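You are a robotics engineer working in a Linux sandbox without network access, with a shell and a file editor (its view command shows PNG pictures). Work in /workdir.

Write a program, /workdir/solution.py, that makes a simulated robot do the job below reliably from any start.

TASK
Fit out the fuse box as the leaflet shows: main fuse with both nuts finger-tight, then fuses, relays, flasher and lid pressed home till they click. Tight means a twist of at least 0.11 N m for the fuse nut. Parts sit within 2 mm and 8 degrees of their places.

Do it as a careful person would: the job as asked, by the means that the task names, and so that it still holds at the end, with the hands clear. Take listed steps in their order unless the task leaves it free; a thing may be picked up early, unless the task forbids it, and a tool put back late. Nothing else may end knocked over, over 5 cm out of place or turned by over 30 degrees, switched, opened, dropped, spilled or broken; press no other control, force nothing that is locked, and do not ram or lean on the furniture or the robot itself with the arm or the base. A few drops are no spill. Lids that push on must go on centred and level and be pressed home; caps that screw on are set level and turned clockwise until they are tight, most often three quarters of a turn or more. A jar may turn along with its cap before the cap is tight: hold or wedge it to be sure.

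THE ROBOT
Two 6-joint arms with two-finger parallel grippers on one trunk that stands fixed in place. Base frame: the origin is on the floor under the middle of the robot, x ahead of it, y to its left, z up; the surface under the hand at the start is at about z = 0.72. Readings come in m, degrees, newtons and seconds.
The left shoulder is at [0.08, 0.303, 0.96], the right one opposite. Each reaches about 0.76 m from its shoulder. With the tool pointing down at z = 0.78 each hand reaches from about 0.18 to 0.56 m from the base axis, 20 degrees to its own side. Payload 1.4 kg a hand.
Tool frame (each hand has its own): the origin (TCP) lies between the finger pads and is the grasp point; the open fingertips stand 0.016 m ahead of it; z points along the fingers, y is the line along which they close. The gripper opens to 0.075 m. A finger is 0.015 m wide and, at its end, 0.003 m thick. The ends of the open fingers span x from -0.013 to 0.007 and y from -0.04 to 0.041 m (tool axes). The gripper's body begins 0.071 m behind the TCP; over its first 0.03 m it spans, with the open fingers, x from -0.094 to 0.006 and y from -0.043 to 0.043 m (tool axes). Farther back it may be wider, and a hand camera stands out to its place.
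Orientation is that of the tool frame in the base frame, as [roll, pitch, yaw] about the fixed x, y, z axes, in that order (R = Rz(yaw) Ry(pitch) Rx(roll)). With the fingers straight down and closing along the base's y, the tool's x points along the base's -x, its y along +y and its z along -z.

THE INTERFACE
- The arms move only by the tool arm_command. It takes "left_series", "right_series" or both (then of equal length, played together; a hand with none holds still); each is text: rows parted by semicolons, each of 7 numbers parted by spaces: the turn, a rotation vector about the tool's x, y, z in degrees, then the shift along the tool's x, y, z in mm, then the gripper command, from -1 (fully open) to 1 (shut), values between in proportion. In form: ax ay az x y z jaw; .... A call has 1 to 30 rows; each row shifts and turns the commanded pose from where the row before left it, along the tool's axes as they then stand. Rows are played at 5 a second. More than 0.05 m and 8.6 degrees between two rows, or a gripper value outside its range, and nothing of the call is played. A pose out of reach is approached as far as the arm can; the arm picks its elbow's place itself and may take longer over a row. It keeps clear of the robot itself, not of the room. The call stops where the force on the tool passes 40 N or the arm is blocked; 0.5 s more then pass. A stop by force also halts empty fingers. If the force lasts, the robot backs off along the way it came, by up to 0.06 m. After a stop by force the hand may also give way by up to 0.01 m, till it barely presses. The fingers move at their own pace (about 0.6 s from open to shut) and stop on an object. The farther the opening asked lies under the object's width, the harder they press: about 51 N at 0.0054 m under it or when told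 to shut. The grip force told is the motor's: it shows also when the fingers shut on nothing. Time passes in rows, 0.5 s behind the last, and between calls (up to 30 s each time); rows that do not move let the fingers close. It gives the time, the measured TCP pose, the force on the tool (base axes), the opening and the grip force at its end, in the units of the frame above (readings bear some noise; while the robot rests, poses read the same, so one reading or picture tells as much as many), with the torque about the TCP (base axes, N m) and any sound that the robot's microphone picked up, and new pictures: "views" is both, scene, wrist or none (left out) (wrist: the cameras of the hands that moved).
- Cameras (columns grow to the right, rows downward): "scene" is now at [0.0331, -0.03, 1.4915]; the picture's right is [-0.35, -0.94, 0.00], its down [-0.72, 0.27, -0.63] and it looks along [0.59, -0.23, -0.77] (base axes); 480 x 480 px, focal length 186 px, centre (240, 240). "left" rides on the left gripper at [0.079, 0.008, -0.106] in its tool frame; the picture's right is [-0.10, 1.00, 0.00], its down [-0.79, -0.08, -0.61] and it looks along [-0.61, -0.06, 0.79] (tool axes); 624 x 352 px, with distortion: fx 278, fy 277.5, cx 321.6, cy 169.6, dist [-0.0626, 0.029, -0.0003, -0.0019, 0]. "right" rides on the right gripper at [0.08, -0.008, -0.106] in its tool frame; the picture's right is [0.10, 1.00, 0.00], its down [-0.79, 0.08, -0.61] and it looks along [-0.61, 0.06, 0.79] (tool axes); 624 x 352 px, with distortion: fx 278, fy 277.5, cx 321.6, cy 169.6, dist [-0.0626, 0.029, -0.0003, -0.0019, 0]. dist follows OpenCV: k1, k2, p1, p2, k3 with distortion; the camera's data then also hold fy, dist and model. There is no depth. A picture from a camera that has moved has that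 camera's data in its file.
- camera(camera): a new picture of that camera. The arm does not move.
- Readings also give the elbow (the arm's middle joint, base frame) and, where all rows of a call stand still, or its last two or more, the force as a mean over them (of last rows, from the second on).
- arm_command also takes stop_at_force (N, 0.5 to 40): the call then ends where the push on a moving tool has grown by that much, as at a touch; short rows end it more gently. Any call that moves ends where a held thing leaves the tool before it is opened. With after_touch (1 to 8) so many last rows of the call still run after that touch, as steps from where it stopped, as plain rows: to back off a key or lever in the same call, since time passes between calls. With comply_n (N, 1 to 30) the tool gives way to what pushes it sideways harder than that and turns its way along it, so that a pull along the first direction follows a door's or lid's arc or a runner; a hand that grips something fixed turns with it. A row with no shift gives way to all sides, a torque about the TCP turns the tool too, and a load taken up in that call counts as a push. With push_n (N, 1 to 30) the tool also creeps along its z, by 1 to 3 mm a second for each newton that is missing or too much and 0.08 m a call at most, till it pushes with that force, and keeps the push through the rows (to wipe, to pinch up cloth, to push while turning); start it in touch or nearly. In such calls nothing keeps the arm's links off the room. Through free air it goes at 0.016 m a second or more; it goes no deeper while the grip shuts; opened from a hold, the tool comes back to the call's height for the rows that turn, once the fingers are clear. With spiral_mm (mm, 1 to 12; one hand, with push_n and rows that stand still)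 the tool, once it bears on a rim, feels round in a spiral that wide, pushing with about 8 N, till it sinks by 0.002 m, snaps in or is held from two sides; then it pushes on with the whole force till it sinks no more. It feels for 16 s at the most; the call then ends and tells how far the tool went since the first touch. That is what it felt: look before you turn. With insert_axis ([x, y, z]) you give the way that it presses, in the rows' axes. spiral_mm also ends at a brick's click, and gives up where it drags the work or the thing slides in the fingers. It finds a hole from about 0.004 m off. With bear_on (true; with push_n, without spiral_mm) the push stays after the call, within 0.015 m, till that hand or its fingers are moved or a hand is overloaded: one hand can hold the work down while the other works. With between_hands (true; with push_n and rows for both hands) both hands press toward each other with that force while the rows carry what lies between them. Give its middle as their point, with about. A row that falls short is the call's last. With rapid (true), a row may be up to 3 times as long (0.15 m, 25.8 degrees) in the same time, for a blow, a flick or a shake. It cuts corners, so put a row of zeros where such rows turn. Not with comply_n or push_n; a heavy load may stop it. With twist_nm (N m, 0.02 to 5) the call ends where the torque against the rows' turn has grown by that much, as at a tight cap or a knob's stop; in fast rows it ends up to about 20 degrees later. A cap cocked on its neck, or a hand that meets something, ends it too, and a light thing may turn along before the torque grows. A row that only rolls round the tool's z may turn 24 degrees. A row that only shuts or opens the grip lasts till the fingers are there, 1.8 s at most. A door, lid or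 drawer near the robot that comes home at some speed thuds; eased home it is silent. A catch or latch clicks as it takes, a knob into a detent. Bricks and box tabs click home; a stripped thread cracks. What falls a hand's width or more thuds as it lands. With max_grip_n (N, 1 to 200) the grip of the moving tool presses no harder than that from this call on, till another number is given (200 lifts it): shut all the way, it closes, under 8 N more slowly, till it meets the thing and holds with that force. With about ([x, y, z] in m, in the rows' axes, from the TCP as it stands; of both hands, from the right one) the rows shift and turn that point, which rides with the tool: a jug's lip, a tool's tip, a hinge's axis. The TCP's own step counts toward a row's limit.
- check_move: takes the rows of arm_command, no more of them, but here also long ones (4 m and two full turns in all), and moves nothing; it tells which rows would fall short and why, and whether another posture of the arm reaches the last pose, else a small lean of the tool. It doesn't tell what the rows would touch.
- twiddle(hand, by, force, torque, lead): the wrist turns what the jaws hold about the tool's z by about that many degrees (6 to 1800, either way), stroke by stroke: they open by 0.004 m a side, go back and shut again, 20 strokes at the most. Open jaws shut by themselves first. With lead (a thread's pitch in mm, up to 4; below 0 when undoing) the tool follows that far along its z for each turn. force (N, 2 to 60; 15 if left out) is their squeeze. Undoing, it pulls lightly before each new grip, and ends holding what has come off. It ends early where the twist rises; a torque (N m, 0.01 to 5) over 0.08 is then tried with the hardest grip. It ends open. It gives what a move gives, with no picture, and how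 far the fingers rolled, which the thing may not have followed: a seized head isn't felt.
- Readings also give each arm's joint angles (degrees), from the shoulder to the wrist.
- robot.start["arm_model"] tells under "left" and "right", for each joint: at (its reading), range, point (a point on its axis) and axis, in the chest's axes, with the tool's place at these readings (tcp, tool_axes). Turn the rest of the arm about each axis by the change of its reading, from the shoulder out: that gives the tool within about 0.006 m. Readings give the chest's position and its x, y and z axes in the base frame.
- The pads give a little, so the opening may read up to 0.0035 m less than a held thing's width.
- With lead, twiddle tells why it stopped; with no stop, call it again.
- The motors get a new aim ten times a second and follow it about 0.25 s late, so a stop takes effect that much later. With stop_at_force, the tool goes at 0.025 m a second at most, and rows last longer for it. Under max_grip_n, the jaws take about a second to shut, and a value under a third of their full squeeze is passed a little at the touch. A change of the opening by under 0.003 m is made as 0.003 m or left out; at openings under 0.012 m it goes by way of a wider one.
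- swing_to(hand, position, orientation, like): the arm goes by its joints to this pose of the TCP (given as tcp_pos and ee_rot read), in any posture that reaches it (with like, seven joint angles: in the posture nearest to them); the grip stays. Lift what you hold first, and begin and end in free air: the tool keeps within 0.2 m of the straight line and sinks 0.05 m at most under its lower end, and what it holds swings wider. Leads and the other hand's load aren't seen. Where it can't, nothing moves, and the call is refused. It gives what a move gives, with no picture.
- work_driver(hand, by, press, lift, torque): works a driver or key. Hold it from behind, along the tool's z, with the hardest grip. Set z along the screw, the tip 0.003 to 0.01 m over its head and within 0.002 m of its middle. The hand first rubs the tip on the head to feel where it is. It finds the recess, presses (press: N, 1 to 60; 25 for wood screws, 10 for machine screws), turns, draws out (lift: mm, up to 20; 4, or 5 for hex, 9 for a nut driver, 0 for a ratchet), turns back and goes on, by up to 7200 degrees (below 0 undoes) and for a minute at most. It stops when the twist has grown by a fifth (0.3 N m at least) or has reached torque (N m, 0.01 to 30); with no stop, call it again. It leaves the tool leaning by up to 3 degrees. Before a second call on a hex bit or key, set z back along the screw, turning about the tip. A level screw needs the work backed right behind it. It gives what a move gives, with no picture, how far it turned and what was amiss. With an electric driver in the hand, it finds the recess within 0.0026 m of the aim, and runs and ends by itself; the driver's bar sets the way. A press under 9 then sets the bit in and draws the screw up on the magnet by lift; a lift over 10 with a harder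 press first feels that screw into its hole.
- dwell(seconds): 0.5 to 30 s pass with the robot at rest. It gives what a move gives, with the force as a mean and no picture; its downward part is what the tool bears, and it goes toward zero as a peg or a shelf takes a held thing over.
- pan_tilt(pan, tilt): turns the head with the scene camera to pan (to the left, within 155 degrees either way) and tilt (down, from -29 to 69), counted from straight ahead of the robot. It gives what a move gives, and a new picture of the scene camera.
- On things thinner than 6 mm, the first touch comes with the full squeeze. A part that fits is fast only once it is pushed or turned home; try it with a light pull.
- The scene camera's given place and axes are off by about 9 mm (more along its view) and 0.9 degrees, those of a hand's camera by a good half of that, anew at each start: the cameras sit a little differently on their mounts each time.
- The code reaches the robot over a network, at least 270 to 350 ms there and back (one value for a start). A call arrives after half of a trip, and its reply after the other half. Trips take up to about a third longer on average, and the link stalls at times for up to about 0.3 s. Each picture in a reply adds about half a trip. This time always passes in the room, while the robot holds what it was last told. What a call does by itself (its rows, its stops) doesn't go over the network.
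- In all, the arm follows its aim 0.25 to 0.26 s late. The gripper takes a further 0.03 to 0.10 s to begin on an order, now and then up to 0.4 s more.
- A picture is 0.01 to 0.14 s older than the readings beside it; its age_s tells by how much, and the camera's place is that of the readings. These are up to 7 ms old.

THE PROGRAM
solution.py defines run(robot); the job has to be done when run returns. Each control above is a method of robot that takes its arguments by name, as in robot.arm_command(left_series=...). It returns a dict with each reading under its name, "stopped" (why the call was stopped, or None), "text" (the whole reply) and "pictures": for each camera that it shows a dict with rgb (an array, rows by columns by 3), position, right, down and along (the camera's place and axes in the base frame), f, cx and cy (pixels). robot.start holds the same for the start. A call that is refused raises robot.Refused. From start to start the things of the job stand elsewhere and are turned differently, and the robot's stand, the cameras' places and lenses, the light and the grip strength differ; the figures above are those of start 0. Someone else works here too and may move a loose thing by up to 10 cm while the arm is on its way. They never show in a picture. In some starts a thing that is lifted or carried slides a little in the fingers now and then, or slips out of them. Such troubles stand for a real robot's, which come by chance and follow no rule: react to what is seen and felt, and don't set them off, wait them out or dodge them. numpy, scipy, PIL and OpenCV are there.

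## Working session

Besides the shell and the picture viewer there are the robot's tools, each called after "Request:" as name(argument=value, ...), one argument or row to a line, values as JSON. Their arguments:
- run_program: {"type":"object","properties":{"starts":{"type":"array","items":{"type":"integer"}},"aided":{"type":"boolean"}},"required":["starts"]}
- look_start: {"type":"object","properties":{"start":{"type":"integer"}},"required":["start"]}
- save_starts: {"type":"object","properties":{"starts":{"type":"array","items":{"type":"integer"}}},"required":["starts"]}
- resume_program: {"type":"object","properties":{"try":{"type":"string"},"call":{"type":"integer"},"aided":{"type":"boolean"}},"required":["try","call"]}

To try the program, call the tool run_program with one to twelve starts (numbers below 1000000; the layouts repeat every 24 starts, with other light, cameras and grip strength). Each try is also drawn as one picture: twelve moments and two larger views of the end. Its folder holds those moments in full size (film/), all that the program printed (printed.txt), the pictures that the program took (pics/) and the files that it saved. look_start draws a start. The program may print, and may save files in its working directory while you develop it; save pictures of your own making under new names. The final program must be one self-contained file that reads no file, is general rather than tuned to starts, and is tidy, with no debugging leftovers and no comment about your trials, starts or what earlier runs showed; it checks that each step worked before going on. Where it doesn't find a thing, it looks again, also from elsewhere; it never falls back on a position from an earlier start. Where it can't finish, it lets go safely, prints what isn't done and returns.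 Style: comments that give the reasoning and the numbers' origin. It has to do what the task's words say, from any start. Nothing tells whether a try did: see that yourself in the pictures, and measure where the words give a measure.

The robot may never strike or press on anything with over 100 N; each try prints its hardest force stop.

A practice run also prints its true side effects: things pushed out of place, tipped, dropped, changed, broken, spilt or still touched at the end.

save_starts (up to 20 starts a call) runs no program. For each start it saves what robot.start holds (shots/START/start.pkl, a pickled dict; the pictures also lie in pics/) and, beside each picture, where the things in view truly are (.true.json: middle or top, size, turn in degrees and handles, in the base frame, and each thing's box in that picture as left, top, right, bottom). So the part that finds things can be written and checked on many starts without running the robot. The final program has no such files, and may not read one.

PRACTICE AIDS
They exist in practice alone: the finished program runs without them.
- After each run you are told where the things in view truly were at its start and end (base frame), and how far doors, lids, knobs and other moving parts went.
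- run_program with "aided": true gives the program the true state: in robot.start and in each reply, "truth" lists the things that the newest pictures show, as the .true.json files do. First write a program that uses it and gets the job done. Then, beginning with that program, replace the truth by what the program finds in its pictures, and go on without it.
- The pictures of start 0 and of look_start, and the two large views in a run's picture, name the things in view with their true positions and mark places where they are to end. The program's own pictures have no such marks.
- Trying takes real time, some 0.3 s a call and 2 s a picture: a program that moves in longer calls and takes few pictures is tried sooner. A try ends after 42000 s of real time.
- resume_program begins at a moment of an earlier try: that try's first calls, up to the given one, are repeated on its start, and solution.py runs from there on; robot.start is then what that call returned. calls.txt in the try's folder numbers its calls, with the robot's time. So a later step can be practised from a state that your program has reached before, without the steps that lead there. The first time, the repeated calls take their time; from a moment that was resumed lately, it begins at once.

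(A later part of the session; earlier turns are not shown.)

```bash
cd /workdir && cat src/s7_plan.py
```

```text
# ---------------------------------------------------------------- planning
# Most parts lie on their side, and no one grip both lifts them and fits them.  So one hand picks the
# part with its head sticking out, and the other takes it by the head.  A part that lies badly for
# this is first moved to a better place.

RELEASE = 5 * MM        # the fingers open by this much to let go of a fitted part
THREAD = 7.5 * MM       # a nut that rests on its stud is this far above its seat: six turns of an M8 thread
PITCH = 1.25 * MM
NUT_OPENING = 19 * MM   # 2 mm a side beyond its corners
NUT_LIFT = 10 * MM      # the fingers turn back this much higher


def backed(T, distance):
    """Tool poses drawn back, half upward and half along the fingers."""
    way = UP - T[..., :3, 2]
    return poses(T[..., :3, 3] + distance * way / np.linalg.norm(way, axis=-1, keepdims=True), T[..., :3, :3])


def strain(hand, q):
    """A cost for postures near the joints' limits or with a straight elbow; NaN when out of reach."""
    margin = np.minimum(q - hand.limits[:, 0], hand.limits[:, 1] - q).min(-1)
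    return np.clip(1 - margin / (20 * DEG), 0, None) + 2 * np.clip(1 - (q[..., 2] - STRETCHED) / (35 * DEG), 0, None)


def gripper_gap(A, a, B, b):
    """The room between two grippers at the poses A and B with the openings a and b, fingertips aside."""
    (ours, our_radii), (theirs, their_radii) = gripper_points(round(a, 3)), gripper_points(round(b, 3))
    ours, our_radii = apply(inv(B) @ A, ours[our_radii > 0]), our_radii[our_radii > 0]
    return min((cKDTree(theirs[their_radii == r]).query(ours, distance_upper_bound=0.15)[0] - our_radii).min() - r
               for r in np.unique(their_radii)[1:])


@functools.lru_cache(maxsize=1)
def meeting_places():
    """Random poses low over the bench between the arms, among which a handover is sought."""
    places = np.random.default_rng(0).uniform([0.26, -0.12, 0.79], [0.40, 0.12, 0.89], (20000, 3))
    return poses(places, Rotation.random(len(places), random_state=0).as_matrix())


class Planner(Finder):
    def seating(self, hand, part, G, width):
        """The best of the part's equal seats for a hand that holds it by G: cost, pose in the box frame."""
        seats = part.seat @ part.kind.turns
        lift = shift(z=THREAD * (part.kind.name == "nut"))      # a nut is gripped anew as it goes down
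        T = self.box @ seats @ G
        cost = strain(hand, hand.postures(T, STRETCHED + 6 * DEG)) + strain(hand, hand.postures(shift(z=part.kind.hover) @ T, STRETCHED))
        cost += 0.3 * (1 + T[:, :3, 0] @ self.box[:3, 0])        # from the front the camera sees most marks
        for k in np.argsort(cost)[:(cost < 9).sum()]:
            if self.room(hand, lift @ T[k], width + RELEASE, [part])[0] > 0.5 * MM:
                return cost[k], seats[k]
        return np.inf, None

    def fitting_grips(self, part, slack=0.7):
        """The hands and grips that can fit the part, from the best to those that cost `slack` more."""
        options = [(self.seating(hand, part, grip.G, grip.width)[0] + abs(grip.lean) / (25 * DEG) + (grip.width > 20 * MM) * 0.5, hand, grip)
                   for hand in self.hands for grip in part.kind.top_grips]
        options.sort(key=lambda option: option[0])
        return [option for option in options if option[0] < min(options[0][0] + slack, np.inf)]

    def ways(self, part, up, fitting):
        """The hands and grips that can start the part to its seat when it lies with `up` upward."""
        if up[2] > 0.5:
            return fitting
        ways = []
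        for grip in part.kind.side_grips(up) if up[2] > -0.5 and not part.kind.flat else ():
            for hand in self.hands:
                costs = (cost for cost, taker, top in fitting
                         if taker is not hand and gripper_gap(grip.G, grip.width + 0.012, top.G, top.width + 0.01) > 8 * MM)
                ways += [(cost + abs(grip.lean) / (40 * DEG), hand, grip) for cost in itertools.islice(costs, 1)]
        return ways

    def grasp_cost(self, hand, part, T, grip, elbow=BENT):
        """Cost of closing the fingers at the pose T, and the opening to come with."""
        cost = strain(hand, hand.postures(T, elbow)) + 0 * strain(hand, hand.postures(backed(T, 0.035), STRETCHED))
        if cost < 9:
            way = np.array([backed(T, d) for d in (1.5 * MM, 8 * MM, 20 * MM, 35 * MM)])
            for k, spare in enumerate((16 * MM, 10 * MM, 6 * MM)):
                opening = min(grip.width + spare, FULL_OPENING)
                room = self.room(hand, way, opening, [part] if part.kind.name != "lid" else [], floor=False).min()
                if room > 0.5 * MM and self.room(hand, way[0], opening, [part])[0] > 0:
                    return cost + 0.5 * k + np.clip(1.5 - room / (2 * MM), 0, None), opening
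        return np.inf, None

    def direct(self, part, fitting):
        """A hand, grip and opening with which the part can go from where it lies to its seat."""
        options = [(cost + extra, hand, grip, opening) for cost, hand, grip in self.ways(part, part.kind.up(part.T), fitting)
                   for extra, opening in [self.grasp_cost(hand, part, part.T @ grip.G, grip)] if extra < 2.5]
        return min(options, key=lambda option: option[0])[1:] if options else None

    def fetches(self, part):
        """Hands, grips, twists and openings that can lift the part, best first.  Where no grip is in
        reach, the fingers come twisted against the part and turn it as they close."""
        up, options = part.kind.up(part.T), []
        for twists in ([0], [-12, 12], [-25, 25], [-38, 38]):
            for hand, grip, twist in itertools.product(self.hands, part.kind.any_grips(up), np.array(twists) * DEG):
                T = part.T @ pose(R=rot(up * twist)) @ grip.G
                extra, opening = self.grasp_cost(hand, part, T, grip, STRETCHED)
                if extra < 9:
                    cost = extra + abs(grip.lean) / (30 * DEG) + 3 * (1 - grip.depth / part.kind.deepest(up)) + 0.7 * abs(grip.G[2, 1])
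                    options.append((cost + abs(twist) / (15 * DEG), hand, grip, twist, opening))
            if options:
                return sorted(options, key=lambda option: option[0])
        return []

    def dragging(self, part):
        """How a fingertip on its top can drag a part away from walls, and toward the middle of an arm's
        reach: the hand, the tool's pose in the part's frame, and the shift.  None if it cannot."""
        skin, lengths, drags = part.kind.shape.edges[0, ::2].astype(np.float32), np.arange(0, 0.101, 0.005), []
        for way in [rot(UP * angle) @ X for angle in np.arange(0, 360, 15) * DEG]:
            T = poses(part.T[:3, 3] + np.outer(lengths, way), part.T[:3, :3])
            room = clearances(T, skin, 0 * skin[:, 0], self.solids([part]))
            reach = np.min([np.linalg.norm((T[:, :3, 3] - hand.shoulder)[:, :2], axis=1) for hand in self.hands], 0)
            cost = np.clip([(reach - 0.62) / 0.015, (0.28 - T[:, 0, 3]) / 0.015, (0.02 - room) / 0.005], 0, None).sum(0) + lengths / 0.06
            cost[np.cumsum(room < min(room[0], 3 * MM) - 1 * MM) > 0] = np.inf
            k = 2 + cost[2:].argmin()
            if cost[k] < np.inf:
                drags.append((cost[k], lengths[k] * way))
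        for _, move in sorted(drags, key=lambda drag: drag[0])[:6]:
            cost, hand, T = min([self.pressing(hand, part, move) for hand in self.hands], key=lambda option: option[0])
            if cost < np.inf:
                return hand, inv(part.T) @ T, move
        return None

    def pressing(self, hand, part, move):
        """Cost, hand and tool pose for dragging a part by `move` with the shut fingers."""
        body, up = part.kind.shape.solids[part.kind.name == "lid"].corners, part.kind.up(part.T)
        top = apply(part.T, body[body @ up > (body @ up).max() - 0.3 * MM])
        spots = top.mean(0) + np.vstack([share * (top - top.mean(0)) for share in (0.15, 0.6)][part.kind.name == "lid":])
        k, lean, roll, side = combinations(np.arange(len(spots)), np.arange(-40, 63, 4) * DEG, np.arange(-90, 91, 30) * DEG, np.array([-25, 0, 25]) * DEG)
        R = attitudes(heading(part.T[:3, 3] - hand.shoulder), lean, roll, side)
        edge = np.c_[-np.tanh(8 * R[:, 2, :2]) * (6.5 * MM, 3 * MM), np.full(len(R), TIP)]        # where the fingertips bear
        T = poses(spots[k] - np.einsum("nij,nj->ni", R, edge), R)
        off = (spots - top.mean(0)) / np.linalg.norm(top - top.mean(0), axis=1).max()
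        cost = (2 * np.linalg.norm(off, axis=1) + off @ unit(move))[k]        # pressed at its front, a tall part tips over
        cost += strain(hand, hand.postures(T, STRETCHED)) + 0 * strain(hand, hand.postures(backed(T, 0.035), STRETCHED)) + 4 * (1 + R[:, 2, 2])
        fine = np.argsort(cost)[:min(400, (cost < 99).sum())]
        for first in range(0, len(fine), 16):
            some = fine[first:first + 16]
            for i in some[self.room(hand, T[some], 0.0, [part]) > 0]:
                way = np.array([pose(share * move) @ T[i] for share in (0.25, 0.5, 0.75, 1.0)] + [backed(T[i], 0.035)])
                if not np.isnan(hand.postures(way, STRETCHED - 2 * DEG)).any() and self.room(hand, way, 0.0, [part]).min() > 0:
                    return cost[i], hand, T[i]
        return np.inf, hand, None

    def from_edge(self, points):
        """How far the points are behind the bench's front edge."""
        return apply(inv(self.box), points)[..., 0] - BENCH.corners[:, 0].min()

    def free_places(self, part):
        """Places on the bench with room for the part and the fingers, and a cost for each."""
        places = grid(np.arange(0.26, 0.56, 0.02), np.arange(-0.34, 0.35, 0.02), self.bench).reshape(-1, 3)
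        radius = np.linalg.norm(part.kind.shape.corners[:, :2], axis=1).max() if part.kind.flat else part.kind.shape.high[2] * 2
        solids = self.solids([part])
        room = np.min([np.linalg.norm(np.clip(np.abs(apply(inv(S), places + (0, 0, 0.004))) - half, 0, None), axis=1) for S, half in solids], 0) - radius
        cost = np.clip(1 - room / 0.04, 0, None) * 2 + np.linalg.norm(places[:, :2] - (0.32, 0), axis=1) * 3
        keep = np.flatnonzero((room > (-0.03 if part.kind.name == "lid" else 0.008)) & (self.from_edge(places) > 0.6 * radius + 0.03))
        keep = keep[np.argsort(cost[keep])[:70]]
        return places[keep], cost[keep]

    def staging(self, part, hand, G, fitting):
        """Where a hand that holds the part by G best lays it down: cost and pose.

        Best is a pose from which it can go to its seat.  A part that lies on a wrong face is laid
        on a better one if the grip allows.
        """
        kind, (places, crowded) = part.kind, self.free_places(part)
        k, yaw = combinations(np.arange(len(places)), np.arange(0, 360, 15) * DEG)
        now, options = kind.up(part.T), []
        for up in np.unique([kind.up(turn(y=(180 + lean) * DEG) @ inv(G)) for lean in (-8, 8)], axis=0):
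            P = kind.resting(up, places[k, 0], places[k, 1], yaw, self.bench)
            P[:, 2, 3] += max(0.0, self.bench - apply(P[0] @ G, PAD)[:, 2].min())        # the fingertips may touch first
            cost = crowded[k] + strain(hand, hand.postures(P @ G, STRETCHED + 8 * DEG)) + 2.0 * (up @ now < 0.9)
            P, cost = P[cost < 9], cost[cost < 9]
            stuck = 8.0 - 3 * (up[2] if kind.flat else -abs(up[2])) + 8 * np.linalg.norm(P[:, :2, 3] - (0.32, 0), axis=1)
            options += [(c, T, None) for c, T in zip(cost + stuck, P)]
            for way in self.ways(part, up, fitting)[:12]:
                total = cost + way[0] - fitting[0][0] + 2 * strain(way[1], way[1].postures(P @ way[2].G))
                options += [(total[i], P[i], way) for i in np.argsort(total)[:40] if total[i] < 20]
        options.sort(key=lambda option: option[0])
        for cost, P, way in options[:150] + [option for option in options[150:] if option[2] is None][::5]:
            if self.can_lay(part, hand, P, G) and (way is None or self.grasp_cost(way[1], part, P @ way[2].G, way[2])[0] < 1.5):
                return cost, P
        return np.inf, None

    def can_lay(self, part, hand, P, G):
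        skin = part.kind.shape.edges[0].astype(np.float32)
        opening = np.ptp(part.kind.body.corners @ G[:3, 1]) + 0.012
        return (clearances(P[None], skin, np.zeros(len(skin), np.float32), self.solids([part]))[0] > 8 * MM
                and self.room(hand, shift(z=1.5 * MM) @ P @ G, opening, [part])[0] > 0
                and self.room(hand, P @ G, opening, [part], floor=False)[0] > 5 * MM
                and not np.isnan(hand.postures(shift(z=0.03) @ P @ G, STRETCHED)[0]))

    def meeting(self, giver, taker, fitting):
        """A pose in the air for the part that `giver` holds, and the grip by which `taker` takes it."""
        A, best = inv(giver.grip), (np.inf, None, None)
        places = meeting_places()
        places = places[self.from_edge(places[:, :3, 3]) > 0.07]
        cost = strain(giver, giver.postures(places @ A)) + 3 * (places[:, 2, 3] - 0.79)
        places, cost = places[cost < 9], cost[cost < 9]
        for extra, hand, grip in fitting:
            if hand is taker and extra < best[0] and gripper_gap(A, giver.opening + 0.012, grip.G, grip.width + 0.01) > 6 * MM:
                away = grip.G @ shift(z=-0.05)
                total = extra + cost + strain(taker, taker.postures(places @ grip.G)) + 0.5 * strain(taker, taker.postures(places @ away, STRETCHED))
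                for k in np.argsort(total)[:30]:
                    if total[k] < best[0] and min(self.room(giver, places[k] @ np.array([A, A @ shift(z=-0.05)])).min(),
                                                  self.room(taker, places[k] @ np.array([grip.G, away]), 0.04).min()) > 0.02:
                        best = total[k], places[k], grip
        return best[1:]

    def stroke(self, hand, part, height):
        """The longest clockwise stroke of a nut at `height` above its seat: tool poses 5 degrees apart.

        The main fuse's body stands 12 mm from the stud, so that a finger can pass it only above its top.
        The open fingers need room only where they come down and where they let go.
        """
        turns = poses((0, 0, height), Rotation.from_rotvec(np.outer(np.arange(0, -540, -5) * DEG, Z)).as_matrix())
        best = 0, None
        for lean, depth in itertools.product((0, 10, -10, 20, -20, 30, 40), (5.5 * MM, 4 * MM)):
            T = self.box @ part.seat @ turns @ Grip(part.kind, Z, Y, lean * DEG, depth).G
            fine = ~np.isnan(hand.postures(T, STRETCHED + 6 * DEG)[:, 0] + hand.postures(shift(z=NUT_LIFT) @ T, STRETCHED)[:, 0])
            ends = fine.copy()
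            if fine.any():
                ends[fine], fine[fine] = [self.room(hand, T[fine], opening, [part]) > 0.3 * MM for opening in (NUT_OPENING, 13 * MM)]
            for a, b in np.flatnonzero(np.diff(np.r_[0, fine, 0])).reshape(-1, 2):
                free = a + np.flatnonzero(ends[a:b])
                if len(free):
                    span = min(free[-1] - free[0], 50)
                    value = ((span + 3) // 12 * 12 + 0.2 * span) * (1 - abs(lean) / 150) * (depth / (5.5 * MM)) ** 0.7
                    if value > best[0]:        # each grip turns the nut to the nearest flat: only whole sixths of a turn count
                        length = min(span, (span + 3) // 12 * 12) or span
                        first = free[np.abs(free - (free[0] + free[-1] - length) / 2).argmin()]
                        best = value, T[first:free[np.abs(free - first - length).argmin()] + 1]
        return best[1]
```

```bash
cd /workdir && cat src/s2_arm.py
```

```text
# ---------------------------------------------------------------- the arms

JOINTS = [0, 1, 3, 4, 5, 6]        # the third of the seven readings is a dummy
FULL_OPENING = 0.075
TIP = 16 * MM                      # the fingertips, ahead of the TCP
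# Joint stiffness (N m / rad), from force readings against the joints' lag when pressing on the bench.
STIFFNESS = np.array([80.0, 80.0, 80.0, 10.0, 10.0, 10.0])
# Lag at which a joint breaks loose from its friction: first guesses, refined as the arm moves.
FRICTION = np.array([0.6, 1.7, 1.1, 1.3, 1.1, 0.9]) * DEG
STRETCHED = 22 * DEG               # the controller straightens the elbow to about 18 degrees
BENT = 36 * DEG                    # a straighter elbow leaves little room for corrections


def finger_solids(opening):
    """The two fingers as four convex bodies in the tool frame.

    A finger, measured with the other hand's camera, is a wedge: 13 x 3 mm at the tip, its edge
    away from the camera sloping back at 47 degrees, 7 mm thick 30 mm up and 22 mm at its root.
    """
    tip = [(6, 0, 16), (-7, 0, 16), (6, 3, 16), (-7, 3, 16)]
    waist = [(4.5, 0, -14), (-40, 0, -14), (4.5, 7, -14), (-40, 7, -14)]
    root = [(2, 0, -66), (-94, 0, -55), (2, 22, -66), (-94, 22, -55)]
    return [(np.array(a + b) * MM + [0, opening / 2, 0]) * [1, side, 1]
            for side in (1, -1) for a, b in ((tip, waist), (waist, root))]


GRIPPER_BODY = cuboid((-0.094, -0.05, -0.10), (0.006, 0.05, -0.062))


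@functools.lru_cache(maxsize=64)
def gripper_points(opening):
    """Points of the gripper and the wrist, and the distance that each must keep from things."""
    fingers = finger_solids(opening)
    groups = [(fill(fingers[k], 3 * MM), 0.0) for k in (0, 2)] + [(fill(fingers[k], 10 * MM), 4.0) for k in (1, 3)]
    groups += [(fill(GRIPPER_BODY, 14 * MM), 6.0),
               (np.linspace((-0.01, 0, -0.115), (0.07, 0, -0.115), 7), 14.0),    # the camera's stalk
               ([(0.086, 0, -0.114)], 24.0),                                     # the camera
               ([(-0.044, 0, z) for z in (-0.125, -0.15, -0.17, -0.2, -0.24, -0.28)], 48.0)]
    return (np.vstack([points for points, _ in groups]).astype(np.float32),
            np.concatenate([np.full(len(points), radius * MM, np.float32) for points, radius in groups]))


class Hand:
    """One arm with its gripper and camera.

    Joint values `q` are always motor readings.  `tool(q)` is where the tool truly is: it adds the
    joint errors found by `calibrate`.  The command is tracked as joint values too, since friction
    and stiffness belong to the joints.
    """

    def __init__(self, robot, side):
        self.robot, self.side = robot, side
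        start, model = robot.start, robot.start["arm_model"][side]
        chest = np.array(start["chest position"], float)
        self.q_start = np.array(model["at"])[JOINTS] * DEG
        self.limits = np.array(model["range"])[JOINTS] * DEG
        self.points = np.array(model["point"])[JOINTS] + chest
        self.axes = np.array([unit(model["axis"][j]) for j in JOINTS])
        self.twists = np.zeros((6, 4, 4))
        self.twists[:, :3, :3], self.twists[:, :3, 3] = np.cross(np.eye(3), self.axes[:, None]), np.cross(self.points, self.axes)
        axes = Rotation.from_matrix(np.array(model["tool_axes"]).T).as_matrix()
        self.tool_start = pose(model["tcp"] + chest, axes)
        self.shoulder, hinge, elbow, pitch, yaw, _ = self.points
        wrist = yaw + self.axes[4] * ((pitch - yaw) @ self.axes[4])     # where the last two axes meet
        self.wrist = apply(inv(self.tool_start), wrist)
        self.hinge = np.linalg.norm((hinge - self.shoulder)[:2]) + 1j * (hinge - self.shoulder)[2]
        self.links = np.linalg.norm([elbow - hinge, pitch - elbow, wrist - pitch], axis=1)
        self.signs = np.sign(self.angles(self.forward(self.q_start + 0.01)) - self.angles(self.tool_start))
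        self.zeros = self.q_start - self.signs * self.angles(self.tool_start)
        self.edge = {1: FRICTION.copy(), -1: FRICTION.copy()}
        self.jaw = -1.0
        self.load, self.grip = None, None       # the part that is held, and its pose in the tool frame
        self.heard = ""
        self.box = None                         # the box as this hand's camera last had it
        self.adrift, self.stop = False, None    # after a stop the command is unknown
        self.read(start)
        self.command = self.q.copy()
        self.eye_drawn = inv(self.forward(self.q)) @ View(start["pictures"][side]).T
        self.set_errors(np.zeros(17))
        self.sightings = []

    # -- kinematics

    def chain(self, q):
        """Tool poses by the arm's model, and their Jacobians (joints by rows; shift, then turn)."""
        angles = (q - self.q_start)[..., None, None]
        M = np.eye(4) + np.sin(angles) * self.twists + (1 - np.cos(angles)) * (self.twists @ self.twists)
        for j in range(1, 6):
            M[..., j, :, :] = M[..., j - 1, :, :] @ M[..., j, :, :]
        T = M[..., 5, :, :] @ self.tool_start
        axes, points = ((M[..., :3, :3] @ vectors[..., None])[..., 0] for vectors in (self.axes, self.points))
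        return T, np.concatenate([np.cross(axes, T[..., None, :3, 3] - points - M[..., :3, 3]), axes], -1)

    def forward(self, q):
        return self.chain(q)[0]

    def droop(self, q):
        """How far the joints give under the arm's weight: 0.44 degrees at the shoulder and 0.68 at the
        wrist for a level link; the wrist's yaw has 0.17 of play to each side."""
        _, lift, bend, wrist, yaw, _ = np.moveaxis((q - self.zeros) * self.signs, -1, 0)
        level = np.cos(lift - bend + wrist)
        shoulder = np.cos(lift) + 0.6 * np.cos(lift - bend) + 0.25 * level
        none = np.zeros_like(level)
        return np.stack([none, -0.44 * shoulder, none, -0.68 * level * np.cos(yaw), -0.17 * np.tanh(10 * np.sin(yaw)), none], -1) * DEG * self.signs

    def slip(self, q):
        """True joint angles less the readings.  Besides a fixed offset and the droop there is a share
        that acts like a shift and a tilt of the arm's foot, up to 8.6 degrees in any joint.  Form and
        figures were fitted to pictures of the box from some hundred postures."""
        T, J = self.chain(q)
        wanted = J[..., :3] @ (self.foot + np.cross(self.tilt, T[..., :3, 3] - self.shoulder))[..., None] + J[..., 3:] @ self.tilt[:, None]
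        share = np.linalg.solve(J @ np.swapaxes(J, -1, -2) + 0.008 ** 2 * np.eye(6), wanted)[..., 0]
        return self.offsets + self.droop(q) + share / np.maximum(1, np.abs(share).max(-1, keepdims=True) / (8.6 * DEG))

    def tool(self, q=None):
        q = self.q if q is None else np.asarray(q)
        return self.forward(q + self.slip(q))

    def set_errors(self, errors):
        """Errors of the six joints, of the camera's place (6) and of the arm's foot (3 shifts, 2 tilts).

        The same fit gives their means, and shows that the large errors of the wrist come with others
        that keep the tool near its place: 4.2 mm of the foot for a degree of pitch, and 0.3 degrees of
        the first joint for one of yaw.
        """
        self.errors = errors
        self.offsets = errors[:6] + [0.3 * errors[4], 0.09 * DEG, 0.2 * DEG, 0, 0, 0]
        self.eye = nudge(self.eye_drawn, errors[6:12])
        self.foot = errors[12:15] + (np.array([4.2, 0, -0.6]) * errors[3] / DEG + [1.3, 0, -1.4]) * MM
        self.tilt = np.array([errors[15], errors[16] - 0.89 * DEG, 0])

    def angles(self, T):
        """The arm's six angles for tool poses T, each up to a sign and a constant; NaN if too far.

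        Shoulder, elbow and wrist pitch work in one upright plane, in which a point is written as a
        complex number: reach + i height.
        """
        wrist = T[..., :3, :3] @ self.wrist + T[..., :3, 3] - self.shoulder
        swing = np.arctan2(wrist[..., 1], wrist[..., 0])
        flat = (T[..., 0, :3] + 1j * T[..., 1, :3]) * np.exp(-1j * swing)[..., None]
        x, y, z = np.moveaxis(flat.real + 1j * T[..., 2, :3], -1, 0)
        z = z / np.abs(z)
        upper, fore, short = self.links
        span = np.hypot(wrist[..., 0], wrist[..., 1]) + 1j * wrist[..., 2] - short * z - self.hinge
        cosine = (np.abs(span) ** 2 - upper ** 2 - fore ** 2) / (2 * upper * fore)
        bend = np.arccos(np.where(np.abs(cosine) < 1, cosine, np.nan))
        lift = np.angle(span) + np.arctan2(fore * np.sin(bend), upper + fore * np.cos(bend))
        return np.stack([swing, lift, bend, wrap(np.angle(z) - lift + bend), np.arcsin(flat.imag[..., 2].clip(-1, 1)),
                         np.arctan2((y / z).imag, -(x / z).imag)], -1)

    def postures(self, T, elbow=BENT, margin=4 * DEG):
        """Readings at which the tool is truly at the poses T; NaN where the arm cannot take them."""
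        true = self.angles(T) * self.signs + self.zeros
        q = true - self.offsets
        near = ((q > self.limits[:, 0] - 5 * DEG) & (q < self.limits[:, 1] + 5 * DEG)).all(-1)
        for _ in range(5 * near.any()):
            q[near] = true[near] - self.slip(q[near])
        fine = near & ((q > self.limits[:, 0] + margin) & (q < self.limits[:, 1] - margin)).all(-1) & (q[..., 2] > elbow)
        return np.where(fine[..., None], q, np.nan)

    def solve(self, T, elbow=STRETCHED, margin=2 * DEG):
        q = self.postures(T, elbow, margin)
        if np.isnan(q[0]):
            raise Trouble("out of the %s arm's reach" % self.side)
        return q

    # -- readings

    def read(self, reply):
        """Takes the state from a reply.  The joints come in tenths of a degree, and the tool's
        position in tenths of a millimetre; together they give the joints more finely."""
        name = self.side + "_"
        q = np.array(reply[name + "joint angles"], float)[JOINTS] * DEG
        R = Rotation.from_euler("xyz", reply[name + "ee_rot"], degrees=True).as_matrix()
        self.reading = pose(reply[name + "tcp_pos"], R)
        T, J = self.chain(q)
        weights = np.array([6e3] * 3 + [2e3] * 9)
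        error = np.r_[self.reading[:3, 3] - T[:3, 3], rotvec(R @ T[:3, :3].T), np.zeros(6)]
        self.q = q + np.linalg.lstsq(np.vstack([J.T, np.eye(6)]) * weights[:, None], error * weights, rcond=None)[0]
        self.opening = reply[name + "opening"]
        self.grip_force = reply[name + "gripper_force"]
        self.force = np.array(reply.get(name + "mean force", reply[name + "contact_force"]), float)
        self.moment = np.array(reply[name + "moment"], float)
        self.reply = reply

    def holding(self):
        """Whether the part is still between the fingers.  The pads give by up to 3.5 mm."""
        return self.load is not None and self.opening > 2 * self.load.kind.half.min() - 3.5 * MM

    def clicked(self):
        return "snap" in self.heard or "click" in self.heard

    def check_load(self):
        if not self.holding():
            raise Trouble("the %s slipped from the fingers" % self.load.name)

    def view(self, picture=None):
        """A picture of this hand's camera (a new one if none is given) with its true pose."""
        view = View(picture or self.robot.camera(camera=self.side)["pictures"][self.side])
        view.q, view.opening, view.tool, view.hand = self.q.copy(), self.opening, self.tool(), self
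        view.T = view.tool @ self.eye
        margin = 2 if len(self.sightings) > 8 else 16        # pixels; the camera's mount is some 5 mm off at first
        view.free = view.outside([apply(view.tool, body) for body in finger_solids(self.opening) + [fill(GRIPPER_BODY, 0.02)]], margin)
        keep_view(view)  #DBG
        return view

    # -- moving

    def rows(self, commands):
        """Rows for arm_command that pass through the given joint commands."""
        rows, last = [], self.command
        for q in commands:
            step = between(self.forward(last), self.forward(q))
            parts = int(max(np.linalg.norm(step[:3]) / 0.045, np.linalg.norm(step[3:]) / (7.8 * DEG))) + 1
            for k in range(parts):
                d = between(*(self.forward(last + (q - last) * (k + i) / parts) for i in (0, 1)))
                rows.append(" ".join("%.4f" % v for v in (*d[3:] / DEG, *d[:3] / MM, self.jaw)))
            last = q
        return rows

    def send(self, rows, **options):
        reply = self.robot.arm_command(**{self.side + "_series": ";".join(rows)}, **options)
        self.take(reply)
        return reply

    def take(self, reply):
        self.read(reply)
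        self.heard += " ".join(line for line in reply["text"].splitlines() if line.startswith("heard"))
        trace(self, reply)  #DBG

    def play(self, commands, **options):
        """Commands the joints as given.  Returns whether all of it was played."""
        if self.adrift:
            self.rebase()
        rows = self.rows(commands)
        for first in range(0, len(rows), 30):
            reply = self.send(rows[first:first + 30], **options)
            if reply["stopped"] or "out of reach" in reply["text"]:
                self.command, self.adrift, self.stop = self.q.copy(), True, reply["stopped"] or "out of reach"
                self.rebase()
                return False
        self.command = np.array(commands[-1])
        return True

    def rebase(self):
        """Sets the command to where the arm is.  Rows are relative, so that their small errors add up."""
        q, angles = self.q.copy(), Rotation.from_matrix(self.reading[:3, :3]).as_euler("xyz", degrees=True)
        with contextlib.suppress(self.robot.Refused):        # too near the robot's body
            self.take(self.robot.swing_to(hand=self.side, position=self.reading[:3, 3].tolist(),
                                          orientation=angles.tolist(), like=self.reply[self.side + "_joint angles"]))
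            self.command, self.adrift = q, False

    def lead(self, direction):
        return np.where(direction > 0, self.edge[1], -self.edge[-1]) * np.abs(direction)

    def learn(self, missed, way, gain):
        """A joint that fell short has more friction than was thought, one that overshot has less."""
        for j in np.flatnonzero(way):
            edge = self.edge[int(way[j])]
            edge[j] = np.clip(edge[j] + gain[j] * np.clip(missed[j] * way[j], -0.6 * DEG, 0.6 * DEG), 0.1 * DEG, FRICTION[j] + 1.5 * DEG)

    def must_play(self, commands, **options):
        if not self.play(commands, **options):
            raise Trouble("the %s arm was stopped: %s" % (self.side, self.stop))

    def follow(self, path, learn=True, push=0.0, **options):
        """Moves the joints along `path`.  A joint only turns while its command leads it by its
        friction lag, so that lead is added on the way and taken off at the end."""
        at, way, commands = self.q.copy(), np.zeros(6), []
        for q in path:
            moving = np.abs(q - at) > 0.04 * DEG
            way = np.where(moving, np.sign(q - at), way)
            if not commands:
                commands.append(at + 0.8 * self.lead(way))
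            at = np.where(moving, q, at)
            commands.append(at + self.lead(way) - push * self.lever((0, 0, TIP))[:, 2] / STIFFNESS)
        self.must_play(commands + commands[-1:] * 2 + [at], **options)
        if learn:
            self.learn(at - self.q, way, np.full(6, 0.6))

    def kick(self, step, **options):
        """A small step of the joints.  A lead that lasts for only one row moves a joint by 0.3 of what
        it has beyond the friction, which gives finer steps than stick and slip otherwise allow."""
        start, way = self.q.copy(), np.sign(step)
        short = np.abs(step) < 0.35 * DEG
        held = start + np.where(short, 0, step + self.lead(way))
        peak = held + np.where(short, step / 0.3 + self.lead(way) + 0.2 * DEG * way, 0)
        self.must_play([held] * (0 if short.all() else 2) + [peak, start + step], **options)
        self.learn(start + step - self.q, way, np.where(short, 1.0, 0.5))

    def line(self, T, step=15 * MM, start=None):
        """Joint path that takes the tool straight to T."""
        A = self.tool(start)
        d = between(A, T)
        count = int(max(np.linalg.norm(d[:3]) / step, np.linalg.norm(d[3:]) / (5 * DEG))) + 1
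        return [self.solve(nudge(A, d * k / count), STRETCHED - 4 * DEG, DEG) for k in range(1, count + 1)]

    def arc(self, goal, start=None):
        """Joint path that turns all joints evenly, in steps of about a row."""
        q = self.q if start is None else start
        count = int(np.abs((goal - q) / [4, 4, 4, 5, 6, 7]).max() / DEG) + 1
        return [q + (goal - q) * k / count for k in range(1, count + 1)]

    def go(self, T, step=15 * MM, **options):
        self.follow(self.line(T, step), **options)

    def lever(self, point):
        """How `point` of the tool moves with each joint (by rows)."""
        T, J = self.chain(self.q + self.slip(self.q))
        return J[:, :3] + np.cross(J[:, 3:], T[:3, :3] @ point)

    def settle(self, T, point=(0, 0, TIP), within=0.5 * MM, angle=0.7 * DEG, scale=(1, 1, 1), tries=20):
        """Brings `point` of the tool onto its place in the pose T; returns the distance left.

        T may be a function that tells the pose from a new picture.  The wrist is left alone once it
        is within `angle`, and the large joints make up for it.  `scale` weighs the error along the
        base's axes.
        """
        options = {"views": "wrist"} if callable(T) else {}
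        if callable(T):
            self.play([self.command], **options)
        for attempt in range(tries + 1):
            goal = T(self.view(self.reply["pictures"][self.side])) if callable(T) else T
            error = apply(goal, point) - apply(self.tool(), point)
            left, step = np.linalg.norm(error * scale), self.solve(goal) - self.q
            step[3:] *= np.abs(step[3:]) > angle * np.array([1, 0.7, 0.7]) * (1 + 0.15 * attempt)
            if (left < within * 1.08 ** attempt and not step[3:].any()) or attempt == tries:
                log('settled', attempt, error / MM)  #DBG
                return left
            J = self.lever(point)
            step[:3] = np.linalg.solve(J[:3] @ J[:3].T + 1e-4 * np.eye(3), J[:3] @ (error - step[3:] @ J[3:]))
            step[:3] *= np.linalg.norm(J[:3] * scale, axis=1) * np.abs(step[:3]) > 0.45 * within
            self.kick(step, **options)

    def dip(self, distance, force):
        """Lowers the tool by `distance` and on until it bears with about `force`.  The shoulder alone does
        it: a way that is known exactly, since the other joints stay stuck."""
        down = -self.lever((0, 0, TIP))[1, 2] * np.eye(6)[1]
        start = self.q + 0.9 * self.lead(np.sign(down))
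        extra = distance * down / (down @ down) + force * down / STIFFNESS + 0.1 * self.lead(np.sign(down))
        self.play([start + extra * k / 4 for k in range(5)] + [start + extra] * 2 + [self.q.copy()])

    def press(self, T, point, force, onward=False):
        """Moves `point` of the tool straight to its place in T and pushes on with `force`; `onward` from the last push.

        Each joint is commanded beyond its place by just the torque that this force asks of it.  A
        plain command beyond the contact would push askew and let the soft wrist fold.
        """
        goal = self.solve(T, STRETCHED - 4 * DEG, DEG)
        torque = self.lever(point) @ force
        way = np.where(np.abs(goal - self.q) > 0.12 * DEG, np.sign(goal - self.q), 0)
        start = self.command if onward else self.q + 0.9 * self.lead(way)
        peak = goal + 0.9 * self.lead(way) + torque / STIFFNESS
        self.play([*np.linspace(start, peak, 6)] + [peak] * 3)
        return self.force

    def ease(self):
        self.play([(self.command + self.q) / 2, self.q.copy()])

    def set_opening(self, opening):
        """Opens or closes the fingers to a width, with the arm at rest."""
        self.jaw = float(np.clip(1 - 2 * opening / FULL_OPENING, -1, 1))
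        self.play([self.command] * 3)
```

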